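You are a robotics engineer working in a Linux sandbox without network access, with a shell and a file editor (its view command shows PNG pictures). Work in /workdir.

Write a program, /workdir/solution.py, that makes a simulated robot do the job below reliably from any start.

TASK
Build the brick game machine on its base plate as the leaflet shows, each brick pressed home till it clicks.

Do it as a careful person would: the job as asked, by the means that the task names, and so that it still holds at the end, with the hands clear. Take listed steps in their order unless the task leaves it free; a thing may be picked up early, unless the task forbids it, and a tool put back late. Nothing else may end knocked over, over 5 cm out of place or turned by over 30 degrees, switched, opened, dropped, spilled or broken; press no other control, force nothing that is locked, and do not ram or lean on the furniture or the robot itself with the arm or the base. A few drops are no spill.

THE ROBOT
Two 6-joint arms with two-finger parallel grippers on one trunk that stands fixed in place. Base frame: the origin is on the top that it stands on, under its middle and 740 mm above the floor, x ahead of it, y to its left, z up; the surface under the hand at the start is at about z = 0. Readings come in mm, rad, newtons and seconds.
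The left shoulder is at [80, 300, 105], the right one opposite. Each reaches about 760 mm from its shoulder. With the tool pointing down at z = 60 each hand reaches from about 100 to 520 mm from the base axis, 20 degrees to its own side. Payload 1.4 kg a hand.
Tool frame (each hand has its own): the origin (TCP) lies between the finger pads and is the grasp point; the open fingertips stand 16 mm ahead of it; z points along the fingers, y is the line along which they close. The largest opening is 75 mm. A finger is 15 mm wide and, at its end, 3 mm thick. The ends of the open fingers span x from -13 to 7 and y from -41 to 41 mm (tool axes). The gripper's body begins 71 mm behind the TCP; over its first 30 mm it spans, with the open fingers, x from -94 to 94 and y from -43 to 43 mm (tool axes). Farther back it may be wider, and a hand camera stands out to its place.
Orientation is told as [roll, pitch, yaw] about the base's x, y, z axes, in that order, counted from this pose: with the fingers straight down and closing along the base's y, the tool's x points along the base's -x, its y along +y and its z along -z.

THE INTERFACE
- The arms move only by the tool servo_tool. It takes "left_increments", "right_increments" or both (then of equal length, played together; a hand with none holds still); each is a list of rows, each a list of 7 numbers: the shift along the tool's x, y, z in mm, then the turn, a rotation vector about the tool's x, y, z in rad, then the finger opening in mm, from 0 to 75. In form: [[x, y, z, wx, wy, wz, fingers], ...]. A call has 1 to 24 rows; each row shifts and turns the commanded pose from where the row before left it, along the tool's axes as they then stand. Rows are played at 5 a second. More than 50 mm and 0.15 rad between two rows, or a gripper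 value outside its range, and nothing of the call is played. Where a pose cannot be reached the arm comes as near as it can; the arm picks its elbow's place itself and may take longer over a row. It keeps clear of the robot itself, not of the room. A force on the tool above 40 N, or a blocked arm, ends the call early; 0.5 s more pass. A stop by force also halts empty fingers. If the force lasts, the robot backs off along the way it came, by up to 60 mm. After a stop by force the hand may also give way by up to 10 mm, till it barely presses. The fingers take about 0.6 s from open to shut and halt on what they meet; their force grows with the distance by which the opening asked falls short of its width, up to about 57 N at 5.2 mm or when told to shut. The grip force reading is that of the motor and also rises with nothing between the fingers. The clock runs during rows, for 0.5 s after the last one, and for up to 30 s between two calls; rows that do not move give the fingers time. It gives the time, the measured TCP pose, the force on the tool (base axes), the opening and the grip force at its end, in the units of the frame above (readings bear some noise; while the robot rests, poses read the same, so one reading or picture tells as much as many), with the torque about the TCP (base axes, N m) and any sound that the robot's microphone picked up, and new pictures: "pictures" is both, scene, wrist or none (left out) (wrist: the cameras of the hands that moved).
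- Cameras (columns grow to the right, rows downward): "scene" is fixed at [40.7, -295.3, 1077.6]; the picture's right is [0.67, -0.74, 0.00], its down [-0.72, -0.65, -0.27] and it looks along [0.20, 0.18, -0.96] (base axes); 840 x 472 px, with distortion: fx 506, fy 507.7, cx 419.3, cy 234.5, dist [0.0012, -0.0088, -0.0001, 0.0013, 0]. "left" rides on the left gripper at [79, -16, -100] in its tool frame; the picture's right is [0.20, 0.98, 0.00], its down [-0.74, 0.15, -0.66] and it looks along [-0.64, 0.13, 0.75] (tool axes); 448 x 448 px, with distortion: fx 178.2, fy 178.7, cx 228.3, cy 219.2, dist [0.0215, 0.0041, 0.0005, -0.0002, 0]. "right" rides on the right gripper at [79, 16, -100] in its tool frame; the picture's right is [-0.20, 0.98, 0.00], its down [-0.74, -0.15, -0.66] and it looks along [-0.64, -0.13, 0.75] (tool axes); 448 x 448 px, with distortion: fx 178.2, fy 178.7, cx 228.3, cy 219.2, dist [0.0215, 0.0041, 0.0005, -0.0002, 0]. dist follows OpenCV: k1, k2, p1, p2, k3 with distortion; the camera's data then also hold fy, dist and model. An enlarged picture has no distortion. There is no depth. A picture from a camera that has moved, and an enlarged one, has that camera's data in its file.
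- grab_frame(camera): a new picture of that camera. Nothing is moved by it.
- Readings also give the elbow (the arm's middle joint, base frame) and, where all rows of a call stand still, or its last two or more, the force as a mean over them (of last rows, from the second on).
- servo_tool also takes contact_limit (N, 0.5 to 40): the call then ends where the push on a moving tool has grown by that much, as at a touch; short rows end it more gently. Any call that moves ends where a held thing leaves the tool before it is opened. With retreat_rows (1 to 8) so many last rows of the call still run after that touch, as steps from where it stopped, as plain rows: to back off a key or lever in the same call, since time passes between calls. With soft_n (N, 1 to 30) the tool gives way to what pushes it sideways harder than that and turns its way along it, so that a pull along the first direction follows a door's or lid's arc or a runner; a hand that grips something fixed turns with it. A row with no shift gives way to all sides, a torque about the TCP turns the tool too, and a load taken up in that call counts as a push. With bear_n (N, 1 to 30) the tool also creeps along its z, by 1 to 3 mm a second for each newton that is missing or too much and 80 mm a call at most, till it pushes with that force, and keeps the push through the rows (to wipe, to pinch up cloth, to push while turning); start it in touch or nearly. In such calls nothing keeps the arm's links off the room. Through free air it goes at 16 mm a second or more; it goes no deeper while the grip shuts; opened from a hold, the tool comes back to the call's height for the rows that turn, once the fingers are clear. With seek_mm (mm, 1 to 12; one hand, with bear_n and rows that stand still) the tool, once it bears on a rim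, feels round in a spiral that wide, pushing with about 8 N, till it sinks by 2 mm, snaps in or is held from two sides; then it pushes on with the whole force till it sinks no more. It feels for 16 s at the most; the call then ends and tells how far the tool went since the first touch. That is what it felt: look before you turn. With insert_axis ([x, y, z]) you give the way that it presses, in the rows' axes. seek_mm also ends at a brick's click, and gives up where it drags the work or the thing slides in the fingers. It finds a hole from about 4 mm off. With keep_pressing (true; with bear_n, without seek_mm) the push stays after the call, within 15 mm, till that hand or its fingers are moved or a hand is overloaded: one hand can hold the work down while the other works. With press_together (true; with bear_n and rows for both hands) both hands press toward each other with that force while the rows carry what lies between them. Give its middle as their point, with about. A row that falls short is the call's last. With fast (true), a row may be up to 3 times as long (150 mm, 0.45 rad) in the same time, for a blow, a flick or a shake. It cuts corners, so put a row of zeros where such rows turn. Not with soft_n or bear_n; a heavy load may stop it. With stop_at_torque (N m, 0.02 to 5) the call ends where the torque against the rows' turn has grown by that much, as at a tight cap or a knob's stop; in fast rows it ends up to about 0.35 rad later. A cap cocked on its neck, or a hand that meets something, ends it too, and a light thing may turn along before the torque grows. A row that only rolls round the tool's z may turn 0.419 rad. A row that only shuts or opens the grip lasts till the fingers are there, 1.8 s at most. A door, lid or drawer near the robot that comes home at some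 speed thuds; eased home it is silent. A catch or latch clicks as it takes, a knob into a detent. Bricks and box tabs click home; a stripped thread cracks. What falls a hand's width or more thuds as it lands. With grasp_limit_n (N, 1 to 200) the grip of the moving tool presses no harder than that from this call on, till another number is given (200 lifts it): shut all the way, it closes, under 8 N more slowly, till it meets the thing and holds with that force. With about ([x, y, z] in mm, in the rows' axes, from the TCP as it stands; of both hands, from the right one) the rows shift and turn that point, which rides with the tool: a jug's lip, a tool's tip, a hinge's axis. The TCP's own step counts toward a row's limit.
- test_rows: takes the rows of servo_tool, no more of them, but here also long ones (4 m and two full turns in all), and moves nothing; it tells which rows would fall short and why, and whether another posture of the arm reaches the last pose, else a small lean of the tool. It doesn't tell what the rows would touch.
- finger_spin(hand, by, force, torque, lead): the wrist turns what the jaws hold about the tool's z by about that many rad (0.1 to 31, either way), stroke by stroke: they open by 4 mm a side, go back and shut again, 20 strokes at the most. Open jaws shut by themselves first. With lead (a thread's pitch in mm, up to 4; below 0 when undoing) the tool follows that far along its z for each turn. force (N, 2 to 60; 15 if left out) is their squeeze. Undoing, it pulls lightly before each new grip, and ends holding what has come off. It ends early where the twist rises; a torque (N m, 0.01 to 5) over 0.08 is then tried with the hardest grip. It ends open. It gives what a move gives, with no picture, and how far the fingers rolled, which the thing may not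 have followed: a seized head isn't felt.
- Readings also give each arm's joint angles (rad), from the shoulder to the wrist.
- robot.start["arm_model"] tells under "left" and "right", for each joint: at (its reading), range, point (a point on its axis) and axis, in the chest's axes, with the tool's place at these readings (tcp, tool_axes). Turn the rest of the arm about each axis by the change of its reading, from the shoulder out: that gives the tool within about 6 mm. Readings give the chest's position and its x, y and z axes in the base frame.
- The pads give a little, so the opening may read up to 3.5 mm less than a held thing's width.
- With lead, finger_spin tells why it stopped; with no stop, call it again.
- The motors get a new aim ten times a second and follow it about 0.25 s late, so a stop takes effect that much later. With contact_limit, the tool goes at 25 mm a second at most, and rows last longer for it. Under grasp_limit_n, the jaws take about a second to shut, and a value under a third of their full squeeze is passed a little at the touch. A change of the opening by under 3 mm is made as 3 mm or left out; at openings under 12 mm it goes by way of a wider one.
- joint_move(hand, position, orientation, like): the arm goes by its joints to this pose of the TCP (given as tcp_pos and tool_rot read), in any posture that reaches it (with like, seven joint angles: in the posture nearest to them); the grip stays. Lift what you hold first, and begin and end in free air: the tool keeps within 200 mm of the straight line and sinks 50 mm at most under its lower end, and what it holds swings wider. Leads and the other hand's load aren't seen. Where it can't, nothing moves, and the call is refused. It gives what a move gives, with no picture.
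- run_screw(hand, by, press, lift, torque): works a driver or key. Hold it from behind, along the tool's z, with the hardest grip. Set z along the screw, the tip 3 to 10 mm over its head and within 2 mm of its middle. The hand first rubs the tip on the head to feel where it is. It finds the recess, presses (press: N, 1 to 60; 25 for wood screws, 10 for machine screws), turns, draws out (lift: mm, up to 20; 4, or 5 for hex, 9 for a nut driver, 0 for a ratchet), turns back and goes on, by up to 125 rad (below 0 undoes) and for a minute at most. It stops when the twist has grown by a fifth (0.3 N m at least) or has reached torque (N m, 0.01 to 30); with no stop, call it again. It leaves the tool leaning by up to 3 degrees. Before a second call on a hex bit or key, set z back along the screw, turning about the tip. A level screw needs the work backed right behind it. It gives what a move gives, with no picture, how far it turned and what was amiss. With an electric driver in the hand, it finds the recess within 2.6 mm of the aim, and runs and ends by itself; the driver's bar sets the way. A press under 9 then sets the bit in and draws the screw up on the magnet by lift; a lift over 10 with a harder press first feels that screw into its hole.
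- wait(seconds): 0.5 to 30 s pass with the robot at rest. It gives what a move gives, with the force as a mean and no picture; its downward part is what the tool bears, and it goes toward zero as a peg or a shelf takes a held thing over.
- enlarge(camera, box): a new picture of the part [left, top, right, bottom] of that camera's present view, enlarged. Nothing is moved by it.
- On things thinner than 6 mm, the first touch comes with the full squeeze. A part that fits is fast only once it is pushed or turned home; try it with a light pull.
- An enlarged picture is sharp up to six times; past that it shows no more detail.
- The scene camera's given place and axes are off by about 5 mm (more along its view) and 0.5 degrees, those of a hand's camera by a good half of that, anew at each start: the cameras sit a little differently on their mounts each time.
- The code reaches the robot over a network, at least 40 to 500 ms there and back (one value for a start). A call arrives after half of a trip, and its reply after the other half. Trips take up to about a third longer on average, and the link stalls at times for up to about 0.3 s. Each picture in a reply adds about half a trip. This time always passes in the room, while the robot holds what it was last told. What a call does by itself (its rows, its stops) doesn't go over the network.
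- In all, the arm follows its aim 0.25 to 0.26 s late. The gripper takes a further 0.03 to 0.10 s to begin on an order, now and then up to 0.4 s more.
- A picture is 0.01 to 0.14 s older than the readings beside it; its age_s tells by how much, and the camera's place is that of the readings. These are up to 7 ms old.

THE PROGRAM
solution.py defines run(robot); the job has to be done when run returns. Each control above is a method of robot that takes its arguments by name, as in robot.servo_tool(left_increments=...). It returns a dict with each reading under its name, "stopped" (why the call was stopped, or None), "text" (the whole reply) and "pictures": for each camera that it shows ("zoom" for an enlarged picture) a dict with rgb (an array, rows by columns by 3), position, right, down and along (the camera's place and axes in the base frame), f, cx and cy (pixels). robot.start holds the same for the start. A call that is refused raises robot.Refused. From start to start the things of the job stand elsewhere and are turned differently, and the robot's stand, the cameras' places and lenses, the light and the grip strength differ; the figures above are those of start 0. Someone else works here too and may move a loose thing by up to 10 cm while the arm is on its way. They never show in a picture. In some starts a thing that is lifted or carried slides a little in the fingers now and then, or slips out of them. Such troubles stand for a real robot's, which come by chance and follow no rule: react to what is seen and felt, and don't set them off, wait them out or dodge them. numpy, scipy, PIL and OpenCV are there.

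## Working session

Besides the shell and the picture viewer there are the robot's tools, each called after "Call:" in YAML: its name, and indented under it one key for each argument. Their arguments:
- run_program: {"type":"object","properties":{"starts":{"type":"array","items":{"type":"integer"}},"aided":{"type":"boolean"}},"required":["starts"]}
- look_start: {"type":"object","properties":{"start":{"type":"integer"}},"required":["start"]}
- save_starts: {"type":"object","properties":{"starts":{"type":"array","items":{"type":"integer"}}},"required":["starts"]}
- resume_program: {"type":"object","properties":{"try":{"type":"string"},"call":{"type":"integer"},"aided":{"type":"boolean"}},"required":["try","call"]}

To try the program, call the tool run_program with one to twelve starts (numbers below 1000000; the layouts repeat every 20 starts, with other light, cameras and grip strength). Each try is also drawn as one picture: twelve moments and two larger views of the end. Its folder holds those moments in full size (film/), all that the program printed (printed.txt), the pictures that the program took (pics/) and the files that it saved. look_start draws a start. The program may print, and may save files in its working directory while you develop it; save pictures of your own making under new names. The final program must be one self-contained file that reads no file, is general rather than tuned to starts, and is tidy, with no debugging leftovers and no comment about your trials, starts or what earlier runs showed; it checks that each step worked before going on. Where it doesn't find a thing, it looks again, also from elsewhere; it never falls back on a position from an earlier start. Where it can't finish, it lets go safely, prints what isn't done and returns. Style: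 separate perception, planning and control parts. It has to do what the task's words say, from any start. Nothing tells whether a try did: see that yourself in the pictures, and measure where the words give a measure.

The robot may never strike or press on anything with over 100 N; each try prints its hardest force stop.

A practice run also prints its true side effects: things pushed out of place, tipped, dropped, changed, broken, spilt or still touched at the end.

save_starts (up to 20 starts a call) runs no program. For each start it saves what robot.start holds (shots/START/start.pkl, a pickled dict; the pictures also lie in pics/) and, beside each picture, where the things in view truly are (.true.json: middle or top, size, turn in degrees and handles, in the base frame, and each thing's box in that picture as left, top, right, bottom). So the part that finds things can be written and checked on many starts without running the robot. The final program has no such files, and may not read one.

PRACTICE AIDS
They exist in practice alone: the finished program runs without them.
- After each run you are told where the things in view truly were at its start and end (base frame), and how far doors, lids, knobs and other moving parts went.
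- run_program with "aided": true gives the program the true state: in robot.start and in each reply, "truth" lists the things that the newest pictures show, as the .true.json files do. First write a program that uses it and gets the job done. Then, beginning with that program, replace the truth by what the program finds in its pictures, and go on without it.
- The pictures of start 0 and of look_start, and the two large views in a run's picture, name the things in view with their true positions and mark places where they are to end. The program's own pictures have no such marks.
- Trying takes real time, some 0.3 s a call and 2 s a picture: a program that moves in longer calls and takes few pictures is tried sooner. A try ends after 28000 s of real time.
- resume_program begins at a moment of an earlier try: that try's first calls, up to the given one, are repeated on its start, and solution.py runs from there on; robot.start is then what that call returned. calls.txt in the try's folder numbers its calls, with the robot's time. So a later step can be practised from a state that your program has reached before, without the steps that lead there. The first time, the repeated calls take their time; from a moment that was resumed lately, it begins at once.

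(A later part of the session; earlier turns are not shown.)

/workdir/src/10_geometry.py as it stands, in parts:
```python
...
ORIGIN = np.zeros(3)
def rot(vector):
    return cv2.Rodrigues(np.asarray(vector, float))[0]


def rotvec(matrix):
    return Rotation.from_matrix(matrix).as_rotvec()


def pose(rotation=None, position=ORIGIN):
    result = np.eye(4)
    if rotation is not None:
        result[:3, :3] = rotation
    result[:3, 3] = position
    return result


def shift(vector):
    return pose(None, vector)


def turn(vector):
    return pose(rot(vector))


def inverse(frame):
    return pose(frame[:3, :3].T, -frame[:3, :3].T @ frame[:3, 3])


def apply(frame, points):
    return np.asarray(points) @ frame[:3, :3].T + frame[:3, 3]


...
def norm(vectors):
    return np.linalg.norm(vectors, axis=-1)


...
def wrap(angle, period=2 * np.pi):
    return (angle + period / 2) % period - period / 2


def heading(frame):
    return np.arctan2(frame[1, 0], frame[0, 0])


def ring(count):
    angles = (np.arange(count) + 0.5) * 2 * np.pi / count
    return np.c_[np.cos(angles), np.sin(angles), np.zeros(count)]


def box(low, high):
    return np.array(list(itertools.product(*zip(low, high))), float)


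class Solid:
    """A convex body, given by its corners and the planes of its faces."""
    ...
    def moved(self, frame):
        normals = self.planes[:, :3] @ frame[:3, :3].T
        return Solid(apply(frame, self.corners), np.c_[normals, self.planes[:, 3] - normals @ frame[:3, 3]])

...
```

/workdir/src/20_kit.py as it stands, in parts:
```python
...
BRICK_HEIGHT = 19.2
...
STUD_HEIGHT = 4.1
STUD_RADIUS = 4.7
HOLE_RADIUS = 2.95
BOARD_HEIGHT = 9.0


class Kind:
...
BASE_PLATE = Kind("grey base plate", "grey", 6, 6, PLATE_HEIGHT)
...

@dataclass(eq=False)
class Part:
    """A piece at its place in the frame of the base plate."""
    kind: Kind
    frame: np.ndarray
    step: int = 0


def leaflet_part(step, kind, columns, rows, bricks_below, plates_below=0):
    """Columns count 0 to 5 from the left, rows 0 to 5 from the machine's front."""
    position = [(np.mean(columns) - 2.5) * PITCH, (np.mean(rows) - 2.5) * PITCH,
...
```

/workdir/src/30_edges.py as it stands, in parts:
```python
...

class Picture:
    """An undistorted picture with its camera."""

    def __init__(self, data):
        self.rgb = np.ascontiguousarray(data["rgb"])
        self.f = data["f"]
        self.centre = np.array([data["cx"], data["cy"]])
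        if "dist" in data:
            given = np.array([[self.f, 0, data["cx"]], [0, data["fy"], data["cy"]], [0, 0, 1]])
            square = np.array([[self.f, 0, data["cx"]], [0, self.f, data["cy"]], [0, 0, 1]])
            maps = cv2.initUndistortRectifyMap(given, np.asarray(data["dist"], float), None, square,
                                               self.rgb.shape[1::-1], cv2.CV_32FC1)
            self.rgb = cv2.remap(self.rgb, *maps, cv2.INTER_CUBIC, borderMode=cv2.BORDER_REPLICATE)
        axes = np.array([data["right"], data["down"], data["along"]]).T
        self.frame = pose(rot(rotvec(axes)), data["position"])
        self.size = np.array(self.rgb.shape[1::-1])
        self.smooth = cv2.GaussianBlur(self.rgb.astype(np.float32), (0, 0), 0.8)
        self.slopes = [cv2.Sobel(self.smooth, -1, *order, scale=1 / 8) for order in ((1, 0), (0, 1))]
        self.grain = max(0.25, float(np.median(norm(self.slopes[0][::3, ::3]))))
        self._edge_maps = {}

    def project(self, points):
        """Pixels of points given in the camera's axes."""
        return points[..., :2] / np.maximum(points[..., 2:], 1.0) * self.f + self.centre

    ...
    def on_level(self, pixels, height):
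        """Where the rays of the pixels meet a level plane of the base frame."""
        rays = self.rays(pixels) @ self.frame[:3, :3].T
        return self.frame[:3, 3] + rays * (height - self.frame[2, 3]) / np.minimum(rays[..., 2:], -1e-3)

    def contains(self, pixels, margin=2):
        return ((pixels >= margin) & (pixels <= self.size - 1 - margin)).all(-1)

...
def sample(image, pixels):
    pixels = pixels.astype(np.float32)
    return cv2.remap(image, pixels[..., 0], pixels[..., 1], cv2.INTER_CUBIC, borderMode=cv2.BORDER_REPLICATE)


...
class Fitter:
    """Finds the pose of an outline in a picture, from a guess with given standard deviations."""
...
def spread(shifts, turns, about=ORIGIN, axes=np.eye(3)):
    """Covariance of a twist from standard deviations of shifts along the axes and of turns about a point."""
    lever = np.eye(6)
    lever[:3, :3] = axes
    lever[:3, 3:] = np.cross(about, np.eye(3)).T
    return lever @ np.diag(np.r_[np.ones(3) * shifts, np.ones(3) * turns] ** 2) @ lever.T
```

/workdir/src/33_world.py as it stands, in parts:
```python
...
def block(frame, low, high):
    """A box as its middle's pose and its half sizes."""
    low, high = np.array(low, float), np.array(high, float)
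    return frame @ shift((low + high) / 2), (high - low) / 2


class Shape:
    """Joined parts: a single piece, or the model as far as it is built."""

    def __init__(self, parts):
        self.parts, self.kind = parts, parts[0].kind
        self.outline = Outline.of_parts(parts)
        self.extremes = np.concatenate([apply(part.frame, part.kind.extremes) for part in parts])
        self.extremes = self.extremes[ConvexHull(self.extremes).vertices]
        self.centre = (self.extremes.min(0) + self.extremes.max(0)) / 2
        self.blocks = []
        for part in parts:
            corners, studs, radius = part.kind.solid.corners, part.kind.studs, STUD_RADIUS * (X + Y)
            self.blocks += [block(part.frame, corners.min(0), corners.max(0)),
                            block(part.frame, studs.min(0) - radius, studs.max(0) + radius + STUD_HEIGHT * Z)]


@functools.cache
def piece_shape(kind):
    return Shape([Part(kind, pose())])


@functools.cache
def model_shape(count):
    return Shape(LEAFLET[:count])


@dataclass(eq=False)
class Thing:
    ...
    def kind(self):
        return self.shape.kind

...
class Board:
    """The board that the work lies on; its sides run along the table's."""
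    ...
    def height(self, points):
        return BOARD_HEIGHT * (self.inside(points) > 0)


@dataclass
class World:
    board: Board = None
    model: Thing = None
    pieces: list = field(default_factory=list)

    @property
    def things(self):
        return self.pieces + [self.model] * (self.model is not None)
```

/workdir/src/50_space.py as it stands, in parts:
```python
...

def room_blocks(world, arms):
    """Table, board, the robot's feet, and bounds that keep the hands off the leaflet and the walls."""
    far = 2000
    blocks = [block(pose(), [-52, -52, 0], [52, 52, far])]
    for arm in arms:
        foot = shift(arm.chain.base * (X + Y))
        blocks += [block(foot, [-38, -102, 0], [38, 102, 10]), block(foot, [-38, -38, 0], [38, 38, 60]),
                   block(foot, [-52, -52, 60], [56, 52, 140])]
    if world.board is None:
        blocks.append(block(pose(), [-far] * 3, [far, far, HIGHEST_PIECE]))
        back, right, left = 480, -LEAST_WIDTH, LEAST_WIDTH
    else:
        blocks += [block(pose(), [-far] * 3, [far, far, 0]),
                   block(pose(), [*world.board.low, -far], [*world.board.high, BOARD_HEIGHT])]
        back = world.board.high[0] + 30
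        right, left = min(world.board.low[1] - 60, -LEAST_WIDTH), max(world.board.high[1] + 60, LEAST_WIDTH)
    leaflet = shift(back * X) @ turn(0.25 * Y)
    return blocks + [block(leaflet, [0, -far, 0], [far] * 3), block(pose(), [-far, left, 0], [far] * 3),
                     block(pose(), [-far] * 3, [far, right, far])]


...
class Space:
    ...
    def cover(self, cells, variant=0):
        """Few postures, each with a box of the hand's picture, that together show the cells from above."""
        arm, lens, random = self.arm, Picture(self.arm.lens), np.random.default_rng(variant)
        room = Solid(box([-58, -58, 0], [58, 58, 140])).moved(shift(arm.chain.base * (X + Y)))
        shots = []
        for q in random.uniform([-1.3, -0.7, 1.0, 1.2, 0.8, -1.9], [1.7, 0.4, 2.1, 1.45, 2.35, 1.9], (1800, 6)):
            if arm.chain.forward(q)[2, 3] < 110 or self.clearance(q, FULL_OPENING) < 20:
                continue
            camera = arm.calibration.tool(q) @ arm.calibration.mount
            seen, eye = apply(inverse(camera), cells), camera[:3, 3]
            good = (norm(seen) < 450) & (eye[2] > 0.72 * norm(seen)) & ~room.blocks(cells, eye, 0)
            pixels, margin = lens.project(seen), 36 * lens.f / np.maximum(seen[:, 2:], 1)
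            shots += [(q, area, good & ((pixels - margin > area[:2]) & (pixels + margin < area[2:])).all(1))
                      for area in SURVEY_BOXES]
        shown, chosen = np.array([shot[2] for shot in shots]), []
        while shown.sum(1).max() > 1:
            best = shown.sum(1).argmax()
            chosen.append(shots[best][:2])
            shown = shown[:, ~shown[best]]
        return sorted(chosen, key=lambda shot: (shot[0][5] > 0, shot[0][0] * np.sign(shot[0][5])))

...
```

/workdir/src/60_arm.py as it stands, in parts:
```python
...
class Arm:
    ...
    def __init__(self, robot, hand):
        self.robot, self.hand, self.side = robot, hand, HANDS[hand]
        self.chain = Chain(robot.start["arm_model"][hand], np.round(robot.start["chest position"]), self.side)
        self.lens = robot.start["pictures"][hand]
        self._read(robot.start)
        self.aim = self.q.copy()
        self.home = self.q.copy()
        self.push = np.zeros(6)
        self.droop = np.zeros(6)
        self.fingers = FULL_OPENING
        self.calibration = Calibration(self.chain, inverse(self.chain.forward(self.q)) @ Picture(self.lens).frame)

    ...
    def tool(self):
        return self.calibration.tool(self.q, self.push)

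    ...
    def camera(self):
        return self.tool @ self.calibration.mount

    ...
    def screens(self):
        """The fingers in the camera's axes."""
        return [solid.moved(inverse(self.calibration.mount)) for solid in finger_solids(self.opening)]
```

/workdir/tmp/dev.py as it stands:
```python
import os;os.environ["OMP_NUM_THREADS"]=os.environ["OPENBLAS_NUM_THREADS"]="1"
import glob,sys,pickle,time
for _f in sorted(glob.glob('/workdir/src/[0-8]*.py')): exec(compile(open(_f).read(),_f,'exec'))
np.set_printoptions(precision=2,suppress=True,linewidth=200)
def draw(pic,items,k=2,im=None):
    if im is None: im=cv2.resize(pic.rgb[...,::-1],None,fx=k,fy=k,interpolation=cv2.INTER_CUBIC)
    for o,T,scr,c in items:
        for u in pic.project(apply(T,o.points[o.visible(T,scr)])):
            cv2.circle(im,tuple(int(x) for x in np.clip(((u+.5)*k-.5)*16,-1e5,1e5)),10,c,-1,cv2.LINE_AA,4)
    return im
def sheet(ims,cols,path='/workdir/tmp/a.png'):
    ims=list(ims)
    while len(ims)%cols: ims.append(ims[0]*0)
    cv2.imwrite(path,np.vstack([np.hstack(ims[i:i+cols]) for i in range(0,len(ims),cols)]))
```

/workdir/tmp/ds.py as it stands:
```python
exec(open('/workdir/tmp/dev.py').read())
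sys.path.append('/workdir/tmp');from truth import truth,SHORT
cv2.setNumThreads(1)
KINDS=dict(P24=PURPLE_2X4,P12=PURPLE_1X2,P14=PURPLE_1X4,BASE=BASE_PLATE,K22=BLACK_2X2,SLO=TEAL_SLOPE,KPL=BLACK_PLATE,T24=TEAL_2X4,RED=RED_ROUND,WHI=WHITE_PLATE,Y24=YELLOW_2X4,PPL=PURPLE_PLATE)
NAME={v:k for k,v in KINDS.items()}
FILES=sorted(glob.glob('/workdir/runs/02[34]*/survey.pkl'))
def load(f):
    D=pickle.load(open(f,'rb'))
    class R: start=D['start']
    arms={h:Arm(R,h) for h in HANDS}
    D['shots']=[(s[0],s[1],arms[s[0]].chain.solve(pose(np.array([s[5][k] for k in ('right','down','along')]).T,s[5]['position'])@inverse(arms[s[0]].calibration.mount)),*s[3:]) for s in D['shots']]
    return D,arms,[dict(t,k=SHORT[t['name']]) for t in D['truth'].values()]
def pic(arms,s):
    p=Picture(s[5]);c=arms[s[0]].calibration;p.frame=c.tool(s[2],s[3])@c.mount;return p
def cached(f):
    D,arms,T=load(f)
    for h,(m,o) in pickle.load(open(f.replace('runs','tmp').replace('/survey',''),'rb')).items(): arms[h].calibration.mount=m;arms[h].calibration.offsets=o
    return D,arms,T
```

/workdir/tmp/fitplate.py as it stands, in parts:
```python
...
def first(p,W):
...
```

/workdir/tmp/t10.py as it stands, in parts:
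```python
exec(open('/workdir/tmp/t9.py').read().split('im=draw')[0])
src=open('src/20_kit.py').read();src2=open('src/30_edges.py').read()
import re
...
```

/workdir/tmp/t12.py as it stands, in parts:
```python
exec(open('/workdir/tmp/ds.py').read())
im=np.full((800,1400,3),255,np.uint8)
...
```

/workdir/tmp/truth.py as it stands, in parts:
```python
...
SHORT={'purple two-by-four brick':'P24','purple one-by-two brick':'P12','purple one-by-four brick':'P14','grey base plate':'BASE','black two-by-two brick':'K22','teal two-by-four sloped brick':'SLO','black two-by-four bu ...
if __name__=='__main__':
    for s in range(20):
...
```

View /workdir/tmp/a.png

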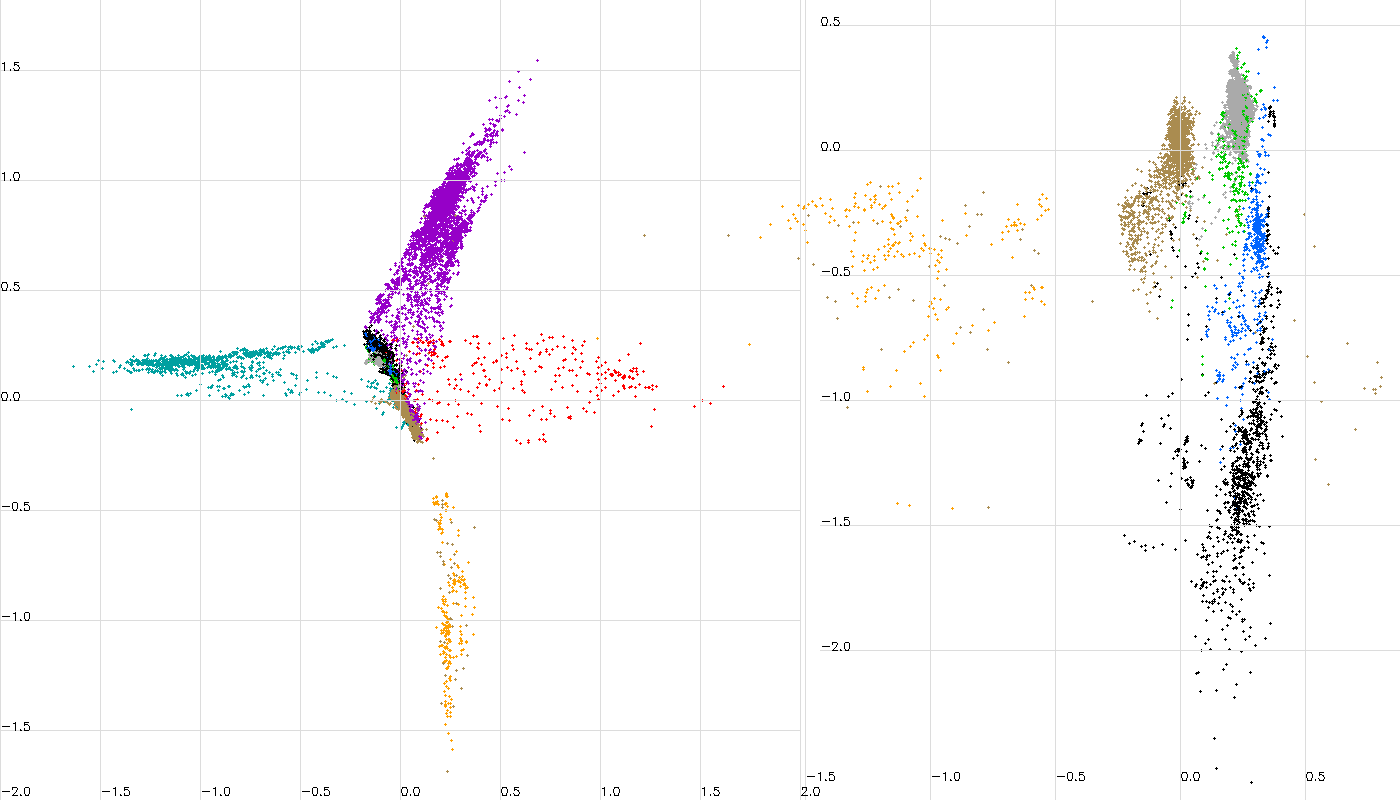

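```bash
cd /workdir && cat > src/35_find.py <<'E'


# =============================================================================
# Perception: finding the board and the things on the table
# =============================================================================

NEUTRAL = ("black", "grey", "white")


def chroma(picture):
    """Logarithms of brightness, of red over green and of blue over green."""
    red, green, blue = np.log(picture.smooth + 8).transpose(2, 0, 1)
    return green, red - green, blue - green


def morph(mask, operation, width):
    disc = cv2.getStructuringElement(cv2.MORPH_ELLIPSE, (max(3, int(width) | 1),) * 2)
    return cv2.morphologyEx(mask.astype(np.uint8), operation, disc) > 0


def colour_masks(picture, scale):
    """Where each colour shows. Neutral pieces stand out from table and board by darkness or by their studs."""
    light, red, blue = chroma(picture)
    tint = red + 0.52 * blue - 0.045
    masks = {"purple": (tint > 0.2) & (blue > 0.45 * red),
             "red": (tint > 0.4) & (blue < 0.3 * red) & (red > 0.6),
             "teal": (tint < -0.2) & (red < -0.12),
             "yellow": (blue < -0.62) & (red < 0.75)}
    vivid = np.any(list(masks.values()), 0)
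    rough = cv2.morphologyEx(light, cv2.MORPH_GRADIENT, np.ones((max(3, int(2 * scale)),) * 2)) > 0.16
    neutral = (rough | (light < np.percentile(light, 80) - 1.1)) & ~morph(vivid, cv2.MORPH_DILATE, 4 * scale)
    neutral = morph(morph(neutral, cv2.MORPH_CLOSE, 11 * scale), cv2.MORPH_OPEN, 8 * scale)
    return masks | dict.fromkeys(NEUTRAL, morph(neutral, cv2.MORPH_ERODE, 2 * scale) & ~vivid)


def find_board(pictures, cell=3.0):
    """The place of the board's rectangle where the colour turns warmest across its edges."""
    corner = np.array([0.0, -900.0])
    grid = np.moveaxis(np.mgrid[0:700 / cell, 0:1800 / cell], 0, -1) * cell + corner
    grid = np.dstack([grid, np.full(grid.shape[:2], BOARD_HEIGHT)])
    votes = np.zeros(grid.shape[:2], np.float32)
    for picture in pictures:
        light, red, blue = chroma(picture)
        plain = (light > np.median(light) - 0.4) & (np.abs(red + 0.52 * blue) < 0.2) & (blue > -0.55)
        pixels = picture.project(apply(inverse(picture.frame), grid))
        weight = np.float32(picture.contains(pixels) & (sample(np.float32(plain), pixels) > 0.5))
        warmth = sample(red - blue, pixels) * weight
        votes += warmth - weight * cv2.blur(warmth, (11, 11)) / (cv2.blur(weight, (11, 11)) + 1e-6)
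    shape = np.pad(np.ones(np.round(BOARD_SIZE / cell).astype(int), np.float32), 6)
    match = cv2.matchTemplate(votes, shape - cv2.blur(shape, (11, 11)), cv2.TM_CCORR)
    low = corner + (np.array(np.unravel_index(match.argmax(), match.shape)) + 5.5) * cell
    return Board(low, low + BOARD_SIZE)


class Finder:
    """Finds things in a picture: patches of colour suggest poses, and the edges decide among them."""

    def __init__(self, picture, board, obstacles=()):
        self.picture, self.board, self.to_camera = picture, board, inverse(picture.frame)
        self.screens = picture.screens + [solid.moved(self.to_camera) for solid in obstacles]
        coarse = np.moveaxis(np.mgrid[2:picture.size[1]:4, 2:picture.size[0]:4][::-1], 0, -1)
        ground = apply(self.to_camera, picture.on_level(coarse.reshape(-1, 2), 0))
        hidden = np.any([solid.blocks(ground, ORIGIN, 2) for solid in self.screens], 0) | (norm(ground) > 700)
        self.hidden = cv2.resize(np.uint8(hidden).reshape(coarse.shape[:2]), picture.size) > 0
        self.masks = colour_masks(picture, self.scale(picture.on_level(picture.size / 2, BOARD_HEIGHT)))

    def scale(self, point):
        return self.picture.f / np.clip(apply(self.to_camera, point)[2], 60, 600)

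    def pixels(self, frame, points):
        return self.picture.project(apply(self.to_camera @ frame, points))

    def silhouette(self, thing):
        image = np.zeros(self.hidden.shape, np.uint8)
        for corners in thing.shape.lumps:
            cv2.fillConvexPoly(image, cv2.convexHull(np.int32(self.pixels(thing.frame, corners) * 4)), 1, shift=2)
        return image > 0

    def mask(self, shape):
        return np.any([self.masks[part.kind.colour] for part in shape.parts], 0) & ~self.hidden

    def find(self, shapes, about=None):
        """All things of these shapes, which share their colours; about limits the heading."""
        left, found = self.mask(shapes[0]), []
        while True:
            count, labels, stats, middles = cv2.connectedComponentsWithStats(np.uint8(morph(left, cv2.MORPH_OPEN, 5)))
            if count == 1:
                return found
            index = 1 + stats[1:, cv2.CC_STAT_AREA].argmax()
            patch, place = labels == index, self.picture.on_level(middles[index], 15)
            area = patch.sum() / self.scale(place) ** 2
            thing = None
            if 90 < area < 40000 and place[0] > 0 and not (self.board and self.board.before_leaflet(place) < 0):
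                thing = self._identify(shapes, patch, middles[index], about)
            if thing is None:
                left &= ~patch
            else:
                found.append(thing)
                left &= ~morph(self.silhouette(thing), cv2.MORPH_DILATE, 5 * self.scale(place))

    def _guesses(self, shapes, middle, about):
        """Ways that a thing may rest with its centre at the pixel."""
        for shape in shapes:
            headings = np.arange(0, 2 * np.pi, np.pi / 14) if about is None else about + np.arange(-0.6, 0.7, 0.15)
            supports = self.board.supports(self.picture.on_level(middle, 15)) if self.board else [(BOARD_HEIGHT, ORIGIN)]
            for rest, (level, lean) in itertools.product(shape.rests, supports):
                place = shift(self.picture.on_level(middle, level + rest.height)) @ turn(lean)
                for angle in headings[(headings < rest.period) | (about is not None)]:
                    yield shape, rest, level, place @ turn(Z * angle) @ rest.frame

    def _ranked(self, shapes, patch, middle, about):
        """The guesses, each slid to where it covers the patch best; the best of each sort comes first."""
        shrink = min(1.0, 28 / np.sqrt(patch.sum()))
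        left, top, width, height = cv2.boundingRect(np.uint8(patch))
        origin = np.array([left, top]) * shrink - 8
        worth = cv2.warpAffine(np.float32(np.where(patch, 1, self.hidden - 1.0)), np.c_[np.eye(2) * shrink, -origin],
                               (int(width * shrink) + 17, int(height * shrink) + 17))
        best = {}
        for shape, rest, level, frame in self._guesses(shapes, middle, about):
            hull = cv2.convexHull(np.float32(self.pixels(frame, shape.extremes) * shrink))[:, 0]
            size = np.ptp(hull, axis=0).astype(int)[::-1] + 2
            if (size > worth.shape).any():
                continue
            stencil = cv2.fillConvexPoly(np.zeros(size, np.float32), np.int32((hull - hull.min(0)) * 4), 1, shift=2)
            _, gain, _, at = cv2.minMaxLoc(cv2.matchTemplate(worth, stencil, cv2.TM_CCORR))
            centre = apply(frame, shape.centre)
            slid = self.picture.on_level(middle + (at + origin - hull.min(0)) / shrink, centre[2])
            sort = shape, id(rest), level, rest.period > 4 and frame[1, 0] + frame[1, 2] > 0
            if gain > best.get(sort, (0,))[0]:
                best[sort] = gain, shape, rest, level, shift(slid - centre) @ frame
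        ranked = sorted(best.values(), key=lambda entry: -entry[0] * (1 - entry[2].rarity))
        return [entry[1:] for entry in ranked[:8] if entry[0] > 0.75 * ranked[0][0]]

    def _identify(self, shapes, patch, middle, about):
        things = []
        for shape, rest, level, frame in self._ranked(shapes, patch, middle, about):
            tilt = 0.05 if self.board is None else 0.12 if 0 < level < BOARD_HEIGHT else 0.012
            covariance = spread([3, 3, 2 if self.board else 12], [tilt, tilt, 0.1], shape.centre, frame[:3, :3].T)
            fit = Fitter(self.picture, shape.outline, self.screens).fit(self.to_camera @ frame, covariance, 2)
            thing = Thing(shape, self.picture.frame @ fit.frame)
            inside = self.silhouette(thing)
            around = morph(inside, cv2.MORPH_DILATE, 10 * self.scale(thing.centre))
            overlap = (inside & patch).sum() / max(1, ((inside | patch & around) & ~self.hidden).sum())
            in_view = self.picture.contains(self.pixels(thing.frame, shape.extremes)).mean()
            in_view *= 1 - (around & self.hidden).sum() / max(1, around.sum())
            thing.score = (overlap + fit.score) / 2 * in_view - rest.rarity
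            thing.notes = overlap, fit.score, fit.rim_score, in_view, level
            if overlap > 0.45 and fit.score > 0.3 and self._shade_suits(shape.kind.colour, inside, around):
                things.append(thing)
        return max(things, key=lambda thing: thing.score, default=None)

    def _shade_suits(self, colour, inside, around):
        light = self.picture.smooth[..., 1]
        return colour != "white" or np.percentile(light[inside], 75) > 0.75 * np.median(light[around & ~inside])
E
python3 - <<'E'
s=open('src/33_world.py').read()
s=s.replace('''class Shape:''','''@dataclass
class Rest:
    """A way to lie on a level top."""
    frame: np.ndarray  # with the thing's centre at the origin
    height: float      # of the centre
    period: float      # turn about the vertical after which it looks the same
    rarity: float


class Shape:''')
s=s.replace('''        self.blocks = []
        for part in parts:
''','''        self.blocks, self.lumps = [], []
        stud = np.r_[ring(10) * STUD_RADIUS, ring(10) * STUD_RADIUS + STUD_HEIGHT * Z]
        for part in parts:
''')
s=s.replace('''radius + STUD_HEIGHT * Z)]

''','''radius + STUD_HEIGHT * Z)]
            self.lumps += [apply(part.frame, lump) for lump in (corners, *(studs[:, None] + stud))]
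        self.rests = [self._rest(ORIGIN, self.kind.symmetry if len(parts) == 1 else 1, 0)]
        if self.kind is not BASE_PLATE:
            self.rests.append(self._rest(np.pi * X, self.kind.symmetry, 0.12))
        if self.kind.height == BRICK_HEIGHT:
            sides = {1: (X, -X, Y, -Y, 1.5 * X), 2: (X, Y)}.get(self.kind.symmetry, (X,))
            self.rests += [self._rest(np.pi / 2 * side, 1, 0.04) for side in sides]

    def _rest(self, tipping, symmetry, rarity):
        frame = turn(tipping) @ shift(-self.centre)
        return Rest(frame, -apply(frame, self.extremes)[:, 2].min(), 2 * np.pi / symmetry - 0.1, rarity)

''',1)
s=s.replace('''        return BOARD_HEIGHT * (self.inside(points) > 0)
''','''        return BOARD_HEIGHT * (self.inside(points) > 0)

    def before_leaflet(self, point):
        """Below 0 for a point where the leaflet stands."""
        return max(self.high[0] + 25 - point[0], abs(point[1] - (self.low[1] + self.high[1]) / 2) - 330)

    def supports(self, point):
        """Height and lean of what may bear a piece near this point: board, table or the board's edge."""
        depths = np.r_[point[:2] - self.low, self.high - point[:2]]
        options = [(BOARD_HEIGHT, ORIGIN)] * int(depths.min() > -15) + [(0.0, ORIGIN)] * int(depths.min() < 10)
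        for depth, axis in zip(depths, (-Y, X, Y, -X)):
            if depth < 15 and depths.min() > -45:
                options += [(0.6 * BOARD_HEIGHT, axis * angle) for angle in (0.2, 0.38)]
        return options
''')
open('src/33_world.py','w').write(s)
s=open('src/20_kit.py').read()
s=s.replace("BOARD_HEIGHT = 9.0\n","BOARD_HEIGHT = 9.0\nBOARD_SIZE = np.array([300.0, 800.0])\n")
open('src/20_kit.py','w').write(s)
s=open('src/30_edges.py').read()
s=s.replace('''    """An undistorted picture with its camera."""

    def __init__(self, data):
''','''    """An undistorted picture with its camera's pose and the solids, in the camera's axes, that screen its view."""

    def __init__(self, data, frame, screens=()):
        self.frame, self.screens = frame, list(screens)
''').replace('''        axes = np.array([data["right"], data["down"], data["along"]]).T
        self.frame = pose(rot(rotvec(axes)), data["position"])
''','')
i=s.index('        if "dist" in data');j=s.index("        self.size = ")
s=s[:i]+s[j:]
s=s.replace("An undistorted picture with","An enlarged picture with")
s=s.replace('''class Picture:''','''def camera_frame(data):
    return pose(rot(rotvec(np.array([data["right"], data["down"], data["along"]]).T)), data["position"])


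class Picture:''')
s=s.replace('''of shifts along the axes and of turns about a point."""
    lever = np.eye(6)
    lever[:3, :3] = axes
    lever[:3, 3:] = np.cross(about, np.eye(3)).T
''','''of shifts and of turns about a point, along the axes."""
    lever = np.kron(np.eye(2), axes)
    lever[:3, 3:] = np.cross(about, axes.T).T
''')
open('src/30_edges.py','w').write(s)
for f,a,b in (('src/60_arm.py','Picture(self.lens).frame','camera_frame(self.lens)'),('src/50_space.py','Picture(self.arm.lens)','Picture(self.arm.lens, pose())'),('tmp/ds.py',"p=Picture(s[5]);c=arms[s[0]].calibration;p.frame=c.tool(s[2],s[3])@c.mount;return p","c=arms[s[0]].calibration;return Picture(s[5],c.tool(s[2],s[3])@c.mount,arms[s[0]].screens())")):
    s=open(f).read();assert a in s;open(f,'w').write(s.replace(a,b))
s=open('src/50_space.py').read()
s=s.replace('''def room_blocks(world, arms):''','''def stand_blocks(arms):
    """The camera pole and the arms' feet."""
    blocks = [block(pose(), [-52, -52, 0], [52, 52, 45]), block(pose(), [-150, -40, 0], [35, 40, 900])]
    for arm in arms:
        foot = shift(arm.chain.base * (X + Y))
        blocks += [block(foot, [-38, -102, 0], [38, 102, 10]), block(foot, [-38, -38, 0], [38, 38, 60]),
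                   block(foot, [-52, -52, 60], [56, 52, 140])]
    return blocks


def room_blocks(world, arms):''')
i=s.index("    blocks = [block(pose(), [-52, -52, 0], [52, 52, far])]");j=s.index("    if world.board is None")
s=s[:i]+"    blocks = stand_blocks(arms)\n"+s[j:]
open('src/50_space.py','w').write(s)
s=open('src/33_world.py').read()
s=s.replace('''@dataclass
class Rest''','''def solids(blocks):
    return [Solid(box(-half, half)).moved(frame) for frame, half in blocks]


@dataclass
class Rest''')
open('src/33_world.py','w').write(s)
E
cat > tmp/t14.py <<'E'
exec(open('/workdir/tmp/ds.py').read())
from multiprocessing import Pool
G={}
for k in KINDS.values(): G.setdefault('n' if k.colour in NEUTRAL else k.colour,[]).append(piece_shape(k))
def one(f):
    t0=time.time();D,arms,T=cached(f);S=[s for s in D['shots'] if s[1]=='survey'];B=find_board(pic(arms,s) for s in S);obs=solids(stand_blocks(arms.values()));out=[]
    for i,s in enumerate(S):
        F=Finder(pic(arms,s),B,obs)
        for g in G.values(): out+=[(i,NAME[t.kind],t.frame,t.centre,t.score,t.notes) for t in F.find(g)]
    return f,B,out,T,time.time()-t0
if __name__=='__main__':
    R=Pool(2).map(one,[FILES[int(i)] for i in sys.argv[1:]] or FILES,1);pickle.dump(R,open('/workdir/tmp/det.pkl','wb'))
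E
cat > tmp/t15.py <<'E'
exec(open('/workdir/tmp/ds.py').read())
for f,B,out,T,dt in pickle.load(open('/workdir/tmp/det.pkl','rb')):
    keep=[]
    for o in sorted(out,key=lambda o:-o[4]):
        if all(norm(o[3]-k[3])>(55 if 'BASE' in (o[1],k[1]) else 24) for k in keep):keep.append(o)
    msg=[];good=[];err=[];used=set()
    for o in keep:
        t=min(T,key=lambda t:norm(o[3]-t['centre']));d=norm(o[3]-t['centre']);tilt=np.degrees(np.arccos(o[2][2,2]))
        if d<32 and t['k']==o[1] and abs(tilt-t['tilt'])<8 and (t['tilt']>50 or o[1]=='RED' or abs(wrap(np.degrees(heading(o[2]))-t['yaw'],360/max(2,KINDS[o[1]].symmetry)))<8): good.append((round(float(o[4]),2),o[1]));err.append(d);used.add(id(t))
        elif o[4]>.5: msg.append(f"[{o[0]} {o[1]} {o[3].round()} t{tilt:.0f} {o[4]:.2f} {np.array(o[5])}"+(f" true {t['k']} t{t['tilt']}]" if d<32 else ']'))
    print(f[-13:-11],f'{dt:.0f}s',B.low,len(good),sorted(good)[:2],f'err {max(err):.0f}','MISS',[(t['k'],t['centre']) for t in T if id(t) not in used],*msg)
E
time python3 tmp/t14.py 0 1 2 3; python3 tmp/t15.py
```

```text
16 15s [ 181.5 -469.5] 11 [(0.73, 'RED'), (0.75, 'BASE')] err 9 MISS [('P24', [277.0, 342.0, 19.0]), ('P24', [409.0, 101.0, 21.0]), ('P24', [272.0, 154.0, 21.0]), ('SLO', [434.0, -305.0, 21.0]), ('P14', [131.0, 103.0, 12.0])] [9 PPL [416. 105.  22.] t3 0.93 [0.97 0.89 0.92 1.   9.  ] true P24 t0] [2 PPL [196. 351.  12.] t10 0.93 [0.95 0.9  0.95 1.   5.4 ]] [14 SLO [ 440. -309.   20.] t1 0.89 [0.93 0.84 0.94 1.   9.  ] true SLO t0] [14 Y24 [ 359. -198.   19.] t1 0.88 [0.89 0.88 0.95 1.   9.  ]] [2 PPL [285. 349.  22.] t12 0.87 [0.95 0.79 0.93 1.   5.4 ] true P24 t13] [10 PPL [279. 157.  25.] t1 0.85 [0.91 0.79 0.88 1.   9.  ] true P24 t0] [3 P24 [204. 344.  42.] t90 0.55 [0.81 0.76 0.76 0.75 9.  ]] [3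 K22 [510.  30.  15.] t19 0.53 [0.66 0.41 0.41 1.   5.4 ]] [8 P12 [159. 111.  21.] t75 0.52 [0.77 0.5  0.46 0.88 5.4 ] true P14 t0] [3 KPL [504. 100.   6.] t139 0.51 [0.68 0.75 0.75 0.88 5.4 ]]
t4 13s [ 244.5 -607.5] 13 [(0.74, 'P12'), (0.75, 'P14')] err 31 MISS [('BASE', [381.0, -220.0, 14.0]), ('P24', [457.0, 201.0, 18.0]), ('P24', [363.0, -84.0, 21.0]), ('SLO', [418.0, -545.0, 21.0])] [9 PPL [495.  35.  12.] t1 0.85 [0.92 0.78 0.66 1.   9.  ]] [2 PPL [469. 215.  18.] t9 0.84 [0.97 0.71 0.74 1.   5.4 ] true P24 t11] [17 PPL [380. -74.  23.] t0 0.83 [0.95 0.7  0.68 1.   9.  ] true P24 t0] [11 SLO [ 447. -538.   20.] t1 0.82 [0.92 0.73 0.88 1.   9.  ] true SLO t0] [18 KPL [ 430. -189.   13.] t1 0.56 [0.55 0.57 0.71 1.   9.  ]] [9 P12 [397. -55.  16.] t89 0.56 [0.78 0.59 0.59 0.88 9.  ]] [5 K22 [331. 448.  18.] t90 0.54 [0.81 0.42 0.42 0.94 0.  ]] [15 WHI [ 567. -249.   14.] t129 0.53 [0.67 0.63 0.63 1.   5.4 ]] [9 WHI [ 560. -110.    9.] t141 0.53 [0.62 0.75 0.75 0.94 5.4 ]] [6 K22 [229. 440.  17.] t93 0.52 [0.71 0.49 0.49 0.94 0.  ]] [13 KPL [ 420. -243.   16.] t1 0.52 [0.8  0.58 0.53 0.75 9.  ]] [16 WHI [ 447. -233.   15.] t0 0.52 [0.52 0.52 0.8  1.   9.  ]]
20 16s [ 220.5 -616.5] 13 [(0.75, 'RED'), (0.76, 'P12')] err 14 MISS [('BASE', [312.0, -235.0, 14.0]), ('P24', [379.0, 136.0, 21.0]), ('K22', [336.0, -119.0, 21.0]), ('SLO', [368.0, -458.0, 21.0])] [4 PPL [366. 139.  26.] t0 0.93 [0.96 0.89 0.94 1.   9.  ] true P24 t0] [15 PPL [309.   5.  15.] t0 0.92 [0.97 0.88 0.93 1.   9.  ]] [9 SLO [ 364. -454.   20.] t1 0.87 [0.96 0.77 0.9  1.   9.  ] true SLO t0] [12 K22 [ 331. -116.   16.] t180 0.79 [0.9  0.91 0.91 1.   9.  ] true K22 t0] [15 KPL [ 287. -203.   13.] t1 0.76 [0.78 0.75 0.87 1.   9.  ]] [12 KPL [ 339. -226.   15.] t0 0.65 [0.7  0.61 0.91 1.   9.  ] true BASE t0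] [2 WHI [251. 435.   7.] t0 0.57 [0.79 0.36 0.07 1.   0.  ]] [12 WHI [ 274. -271.   14.] t1 0.57 [0.6  0.55 0.92 1.   9.  ]] [15 KPL [ 293. -233.   15.] t1 0.55 [0.74 0.59 0.86 0.83 9.  ] true BASE t0] [12 WHI [ 542. -156.    6.] t142 0.53 [0.62 0.68 0.68 1.   5.4 ]] [2 WHI [288. 436.   8.] t0 0.52 [0.65 0.38 0.08 1.   0.  ]] [12 WHI [536. -83.   9.] t138 0.51 [0.61 0.65 0.65 1.   5.4 ]] [15 K22 [ 333. -191.   14.] t0 0.50 [0.67 0.47 0.75 0.88 9.  ]]
21 14s [ 235.5 -619.5] 13 [(0.79, 'RED'), (0.8, 'P14')] err 21 MISS [('BASE', [390.0, -184.0, 14.0]), ('P24', [334.0, 195.0, 12.0]), ('P24', [392.0, 82.0, 21.0]), ('SLO', [369.0, -556.0, 21.0])] [4 PPL [318. 207.  15.] t3 0.93 [0.98 0.87 0.92 1.   5.4 ] true P24 t0] [4 PPL [481. 180.  10.] t1 0.89 [0.94 0.84 0.79 1.   5.4 ]] [7 PPL [380.  96.  26.] t1 0.89 [0.97 0.81 0.91 1.   9.  ] true P24 t0] [21 SLO [ 380. -540.   21.] t1 0.86 [0.94 0.77 0.79 1.   9.  ] true SLO t0] [15 KPL [ 404. -199.   15.] t0 0.61 [0.75 0.46 0.73 1.   9.  ] true BASE t0] [8 WHI [ 395. -119.   16.] t1 0.59 [0.55 0.63 0.95 1.   9.  ]] [2 P24 [328. 222.  33.] t108 0.57 [0.79 0.6  0.6  0.89 5.4 ]] [15 KPL [ 423. -168.   18.] t1 0.54 [0.58 0.49 0.74 1.   9.  ]] [15 WHI [ 341. -152.   14.] t2 0.52 [0.52 0.53 0.78 1.   9.  ]] [15 P12 [ 241. -143.   20.] t83 0.50 [0.71 0.53 0.53 0.88 5.4 ] true P14 t15] [15 K22 [ 357. -187.   24.] t90 0.50 [0.7  0.39 0.39 1.   9.  ]] [4 P12 [497.  67.  22.] t176 0.50 [0.91 0.62 0.62 0.81 9.  ]]
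real	0m30.198s
user	0m58.034s
sys	0m0.921s
```

```bash
cd /workdir && cat > tmp/t16.py <<'E'
exec(open('/workdir/tmp/ds.py').read())
ims=[]
for a in sys.argv[1:]:
    n,i=a.split(':');f=[f for f in FILES if f[:-11].endswith('start'+n)][0];D,arms,T=cached(f);s=[s for s in D['shots'] if s[1]=='survey'][int(i)]
    F=Finder(pic(arms,s),None,solids(stand_blocks(arms.values())));im=F.picture.rgb[...,::-1].copy()
    for m,c in ((F.masks['grey'],(0,255,0)),(F.hidden,(255,0,0)),(F.masks['purple']|F.masks['teal']|F.masks['yellow']|F.masks['red'],(255,255,255))):
        cv2.drawContours(im,cv2.findContours(np.uint8(m),cv2.RETR_LIST,1)[0],-1,c,1)
    ims.append(im)
sheet(ims,3)
E
python3 tmp/t16.py 4:16 20:15 21:15
```

```text
(no output)
```

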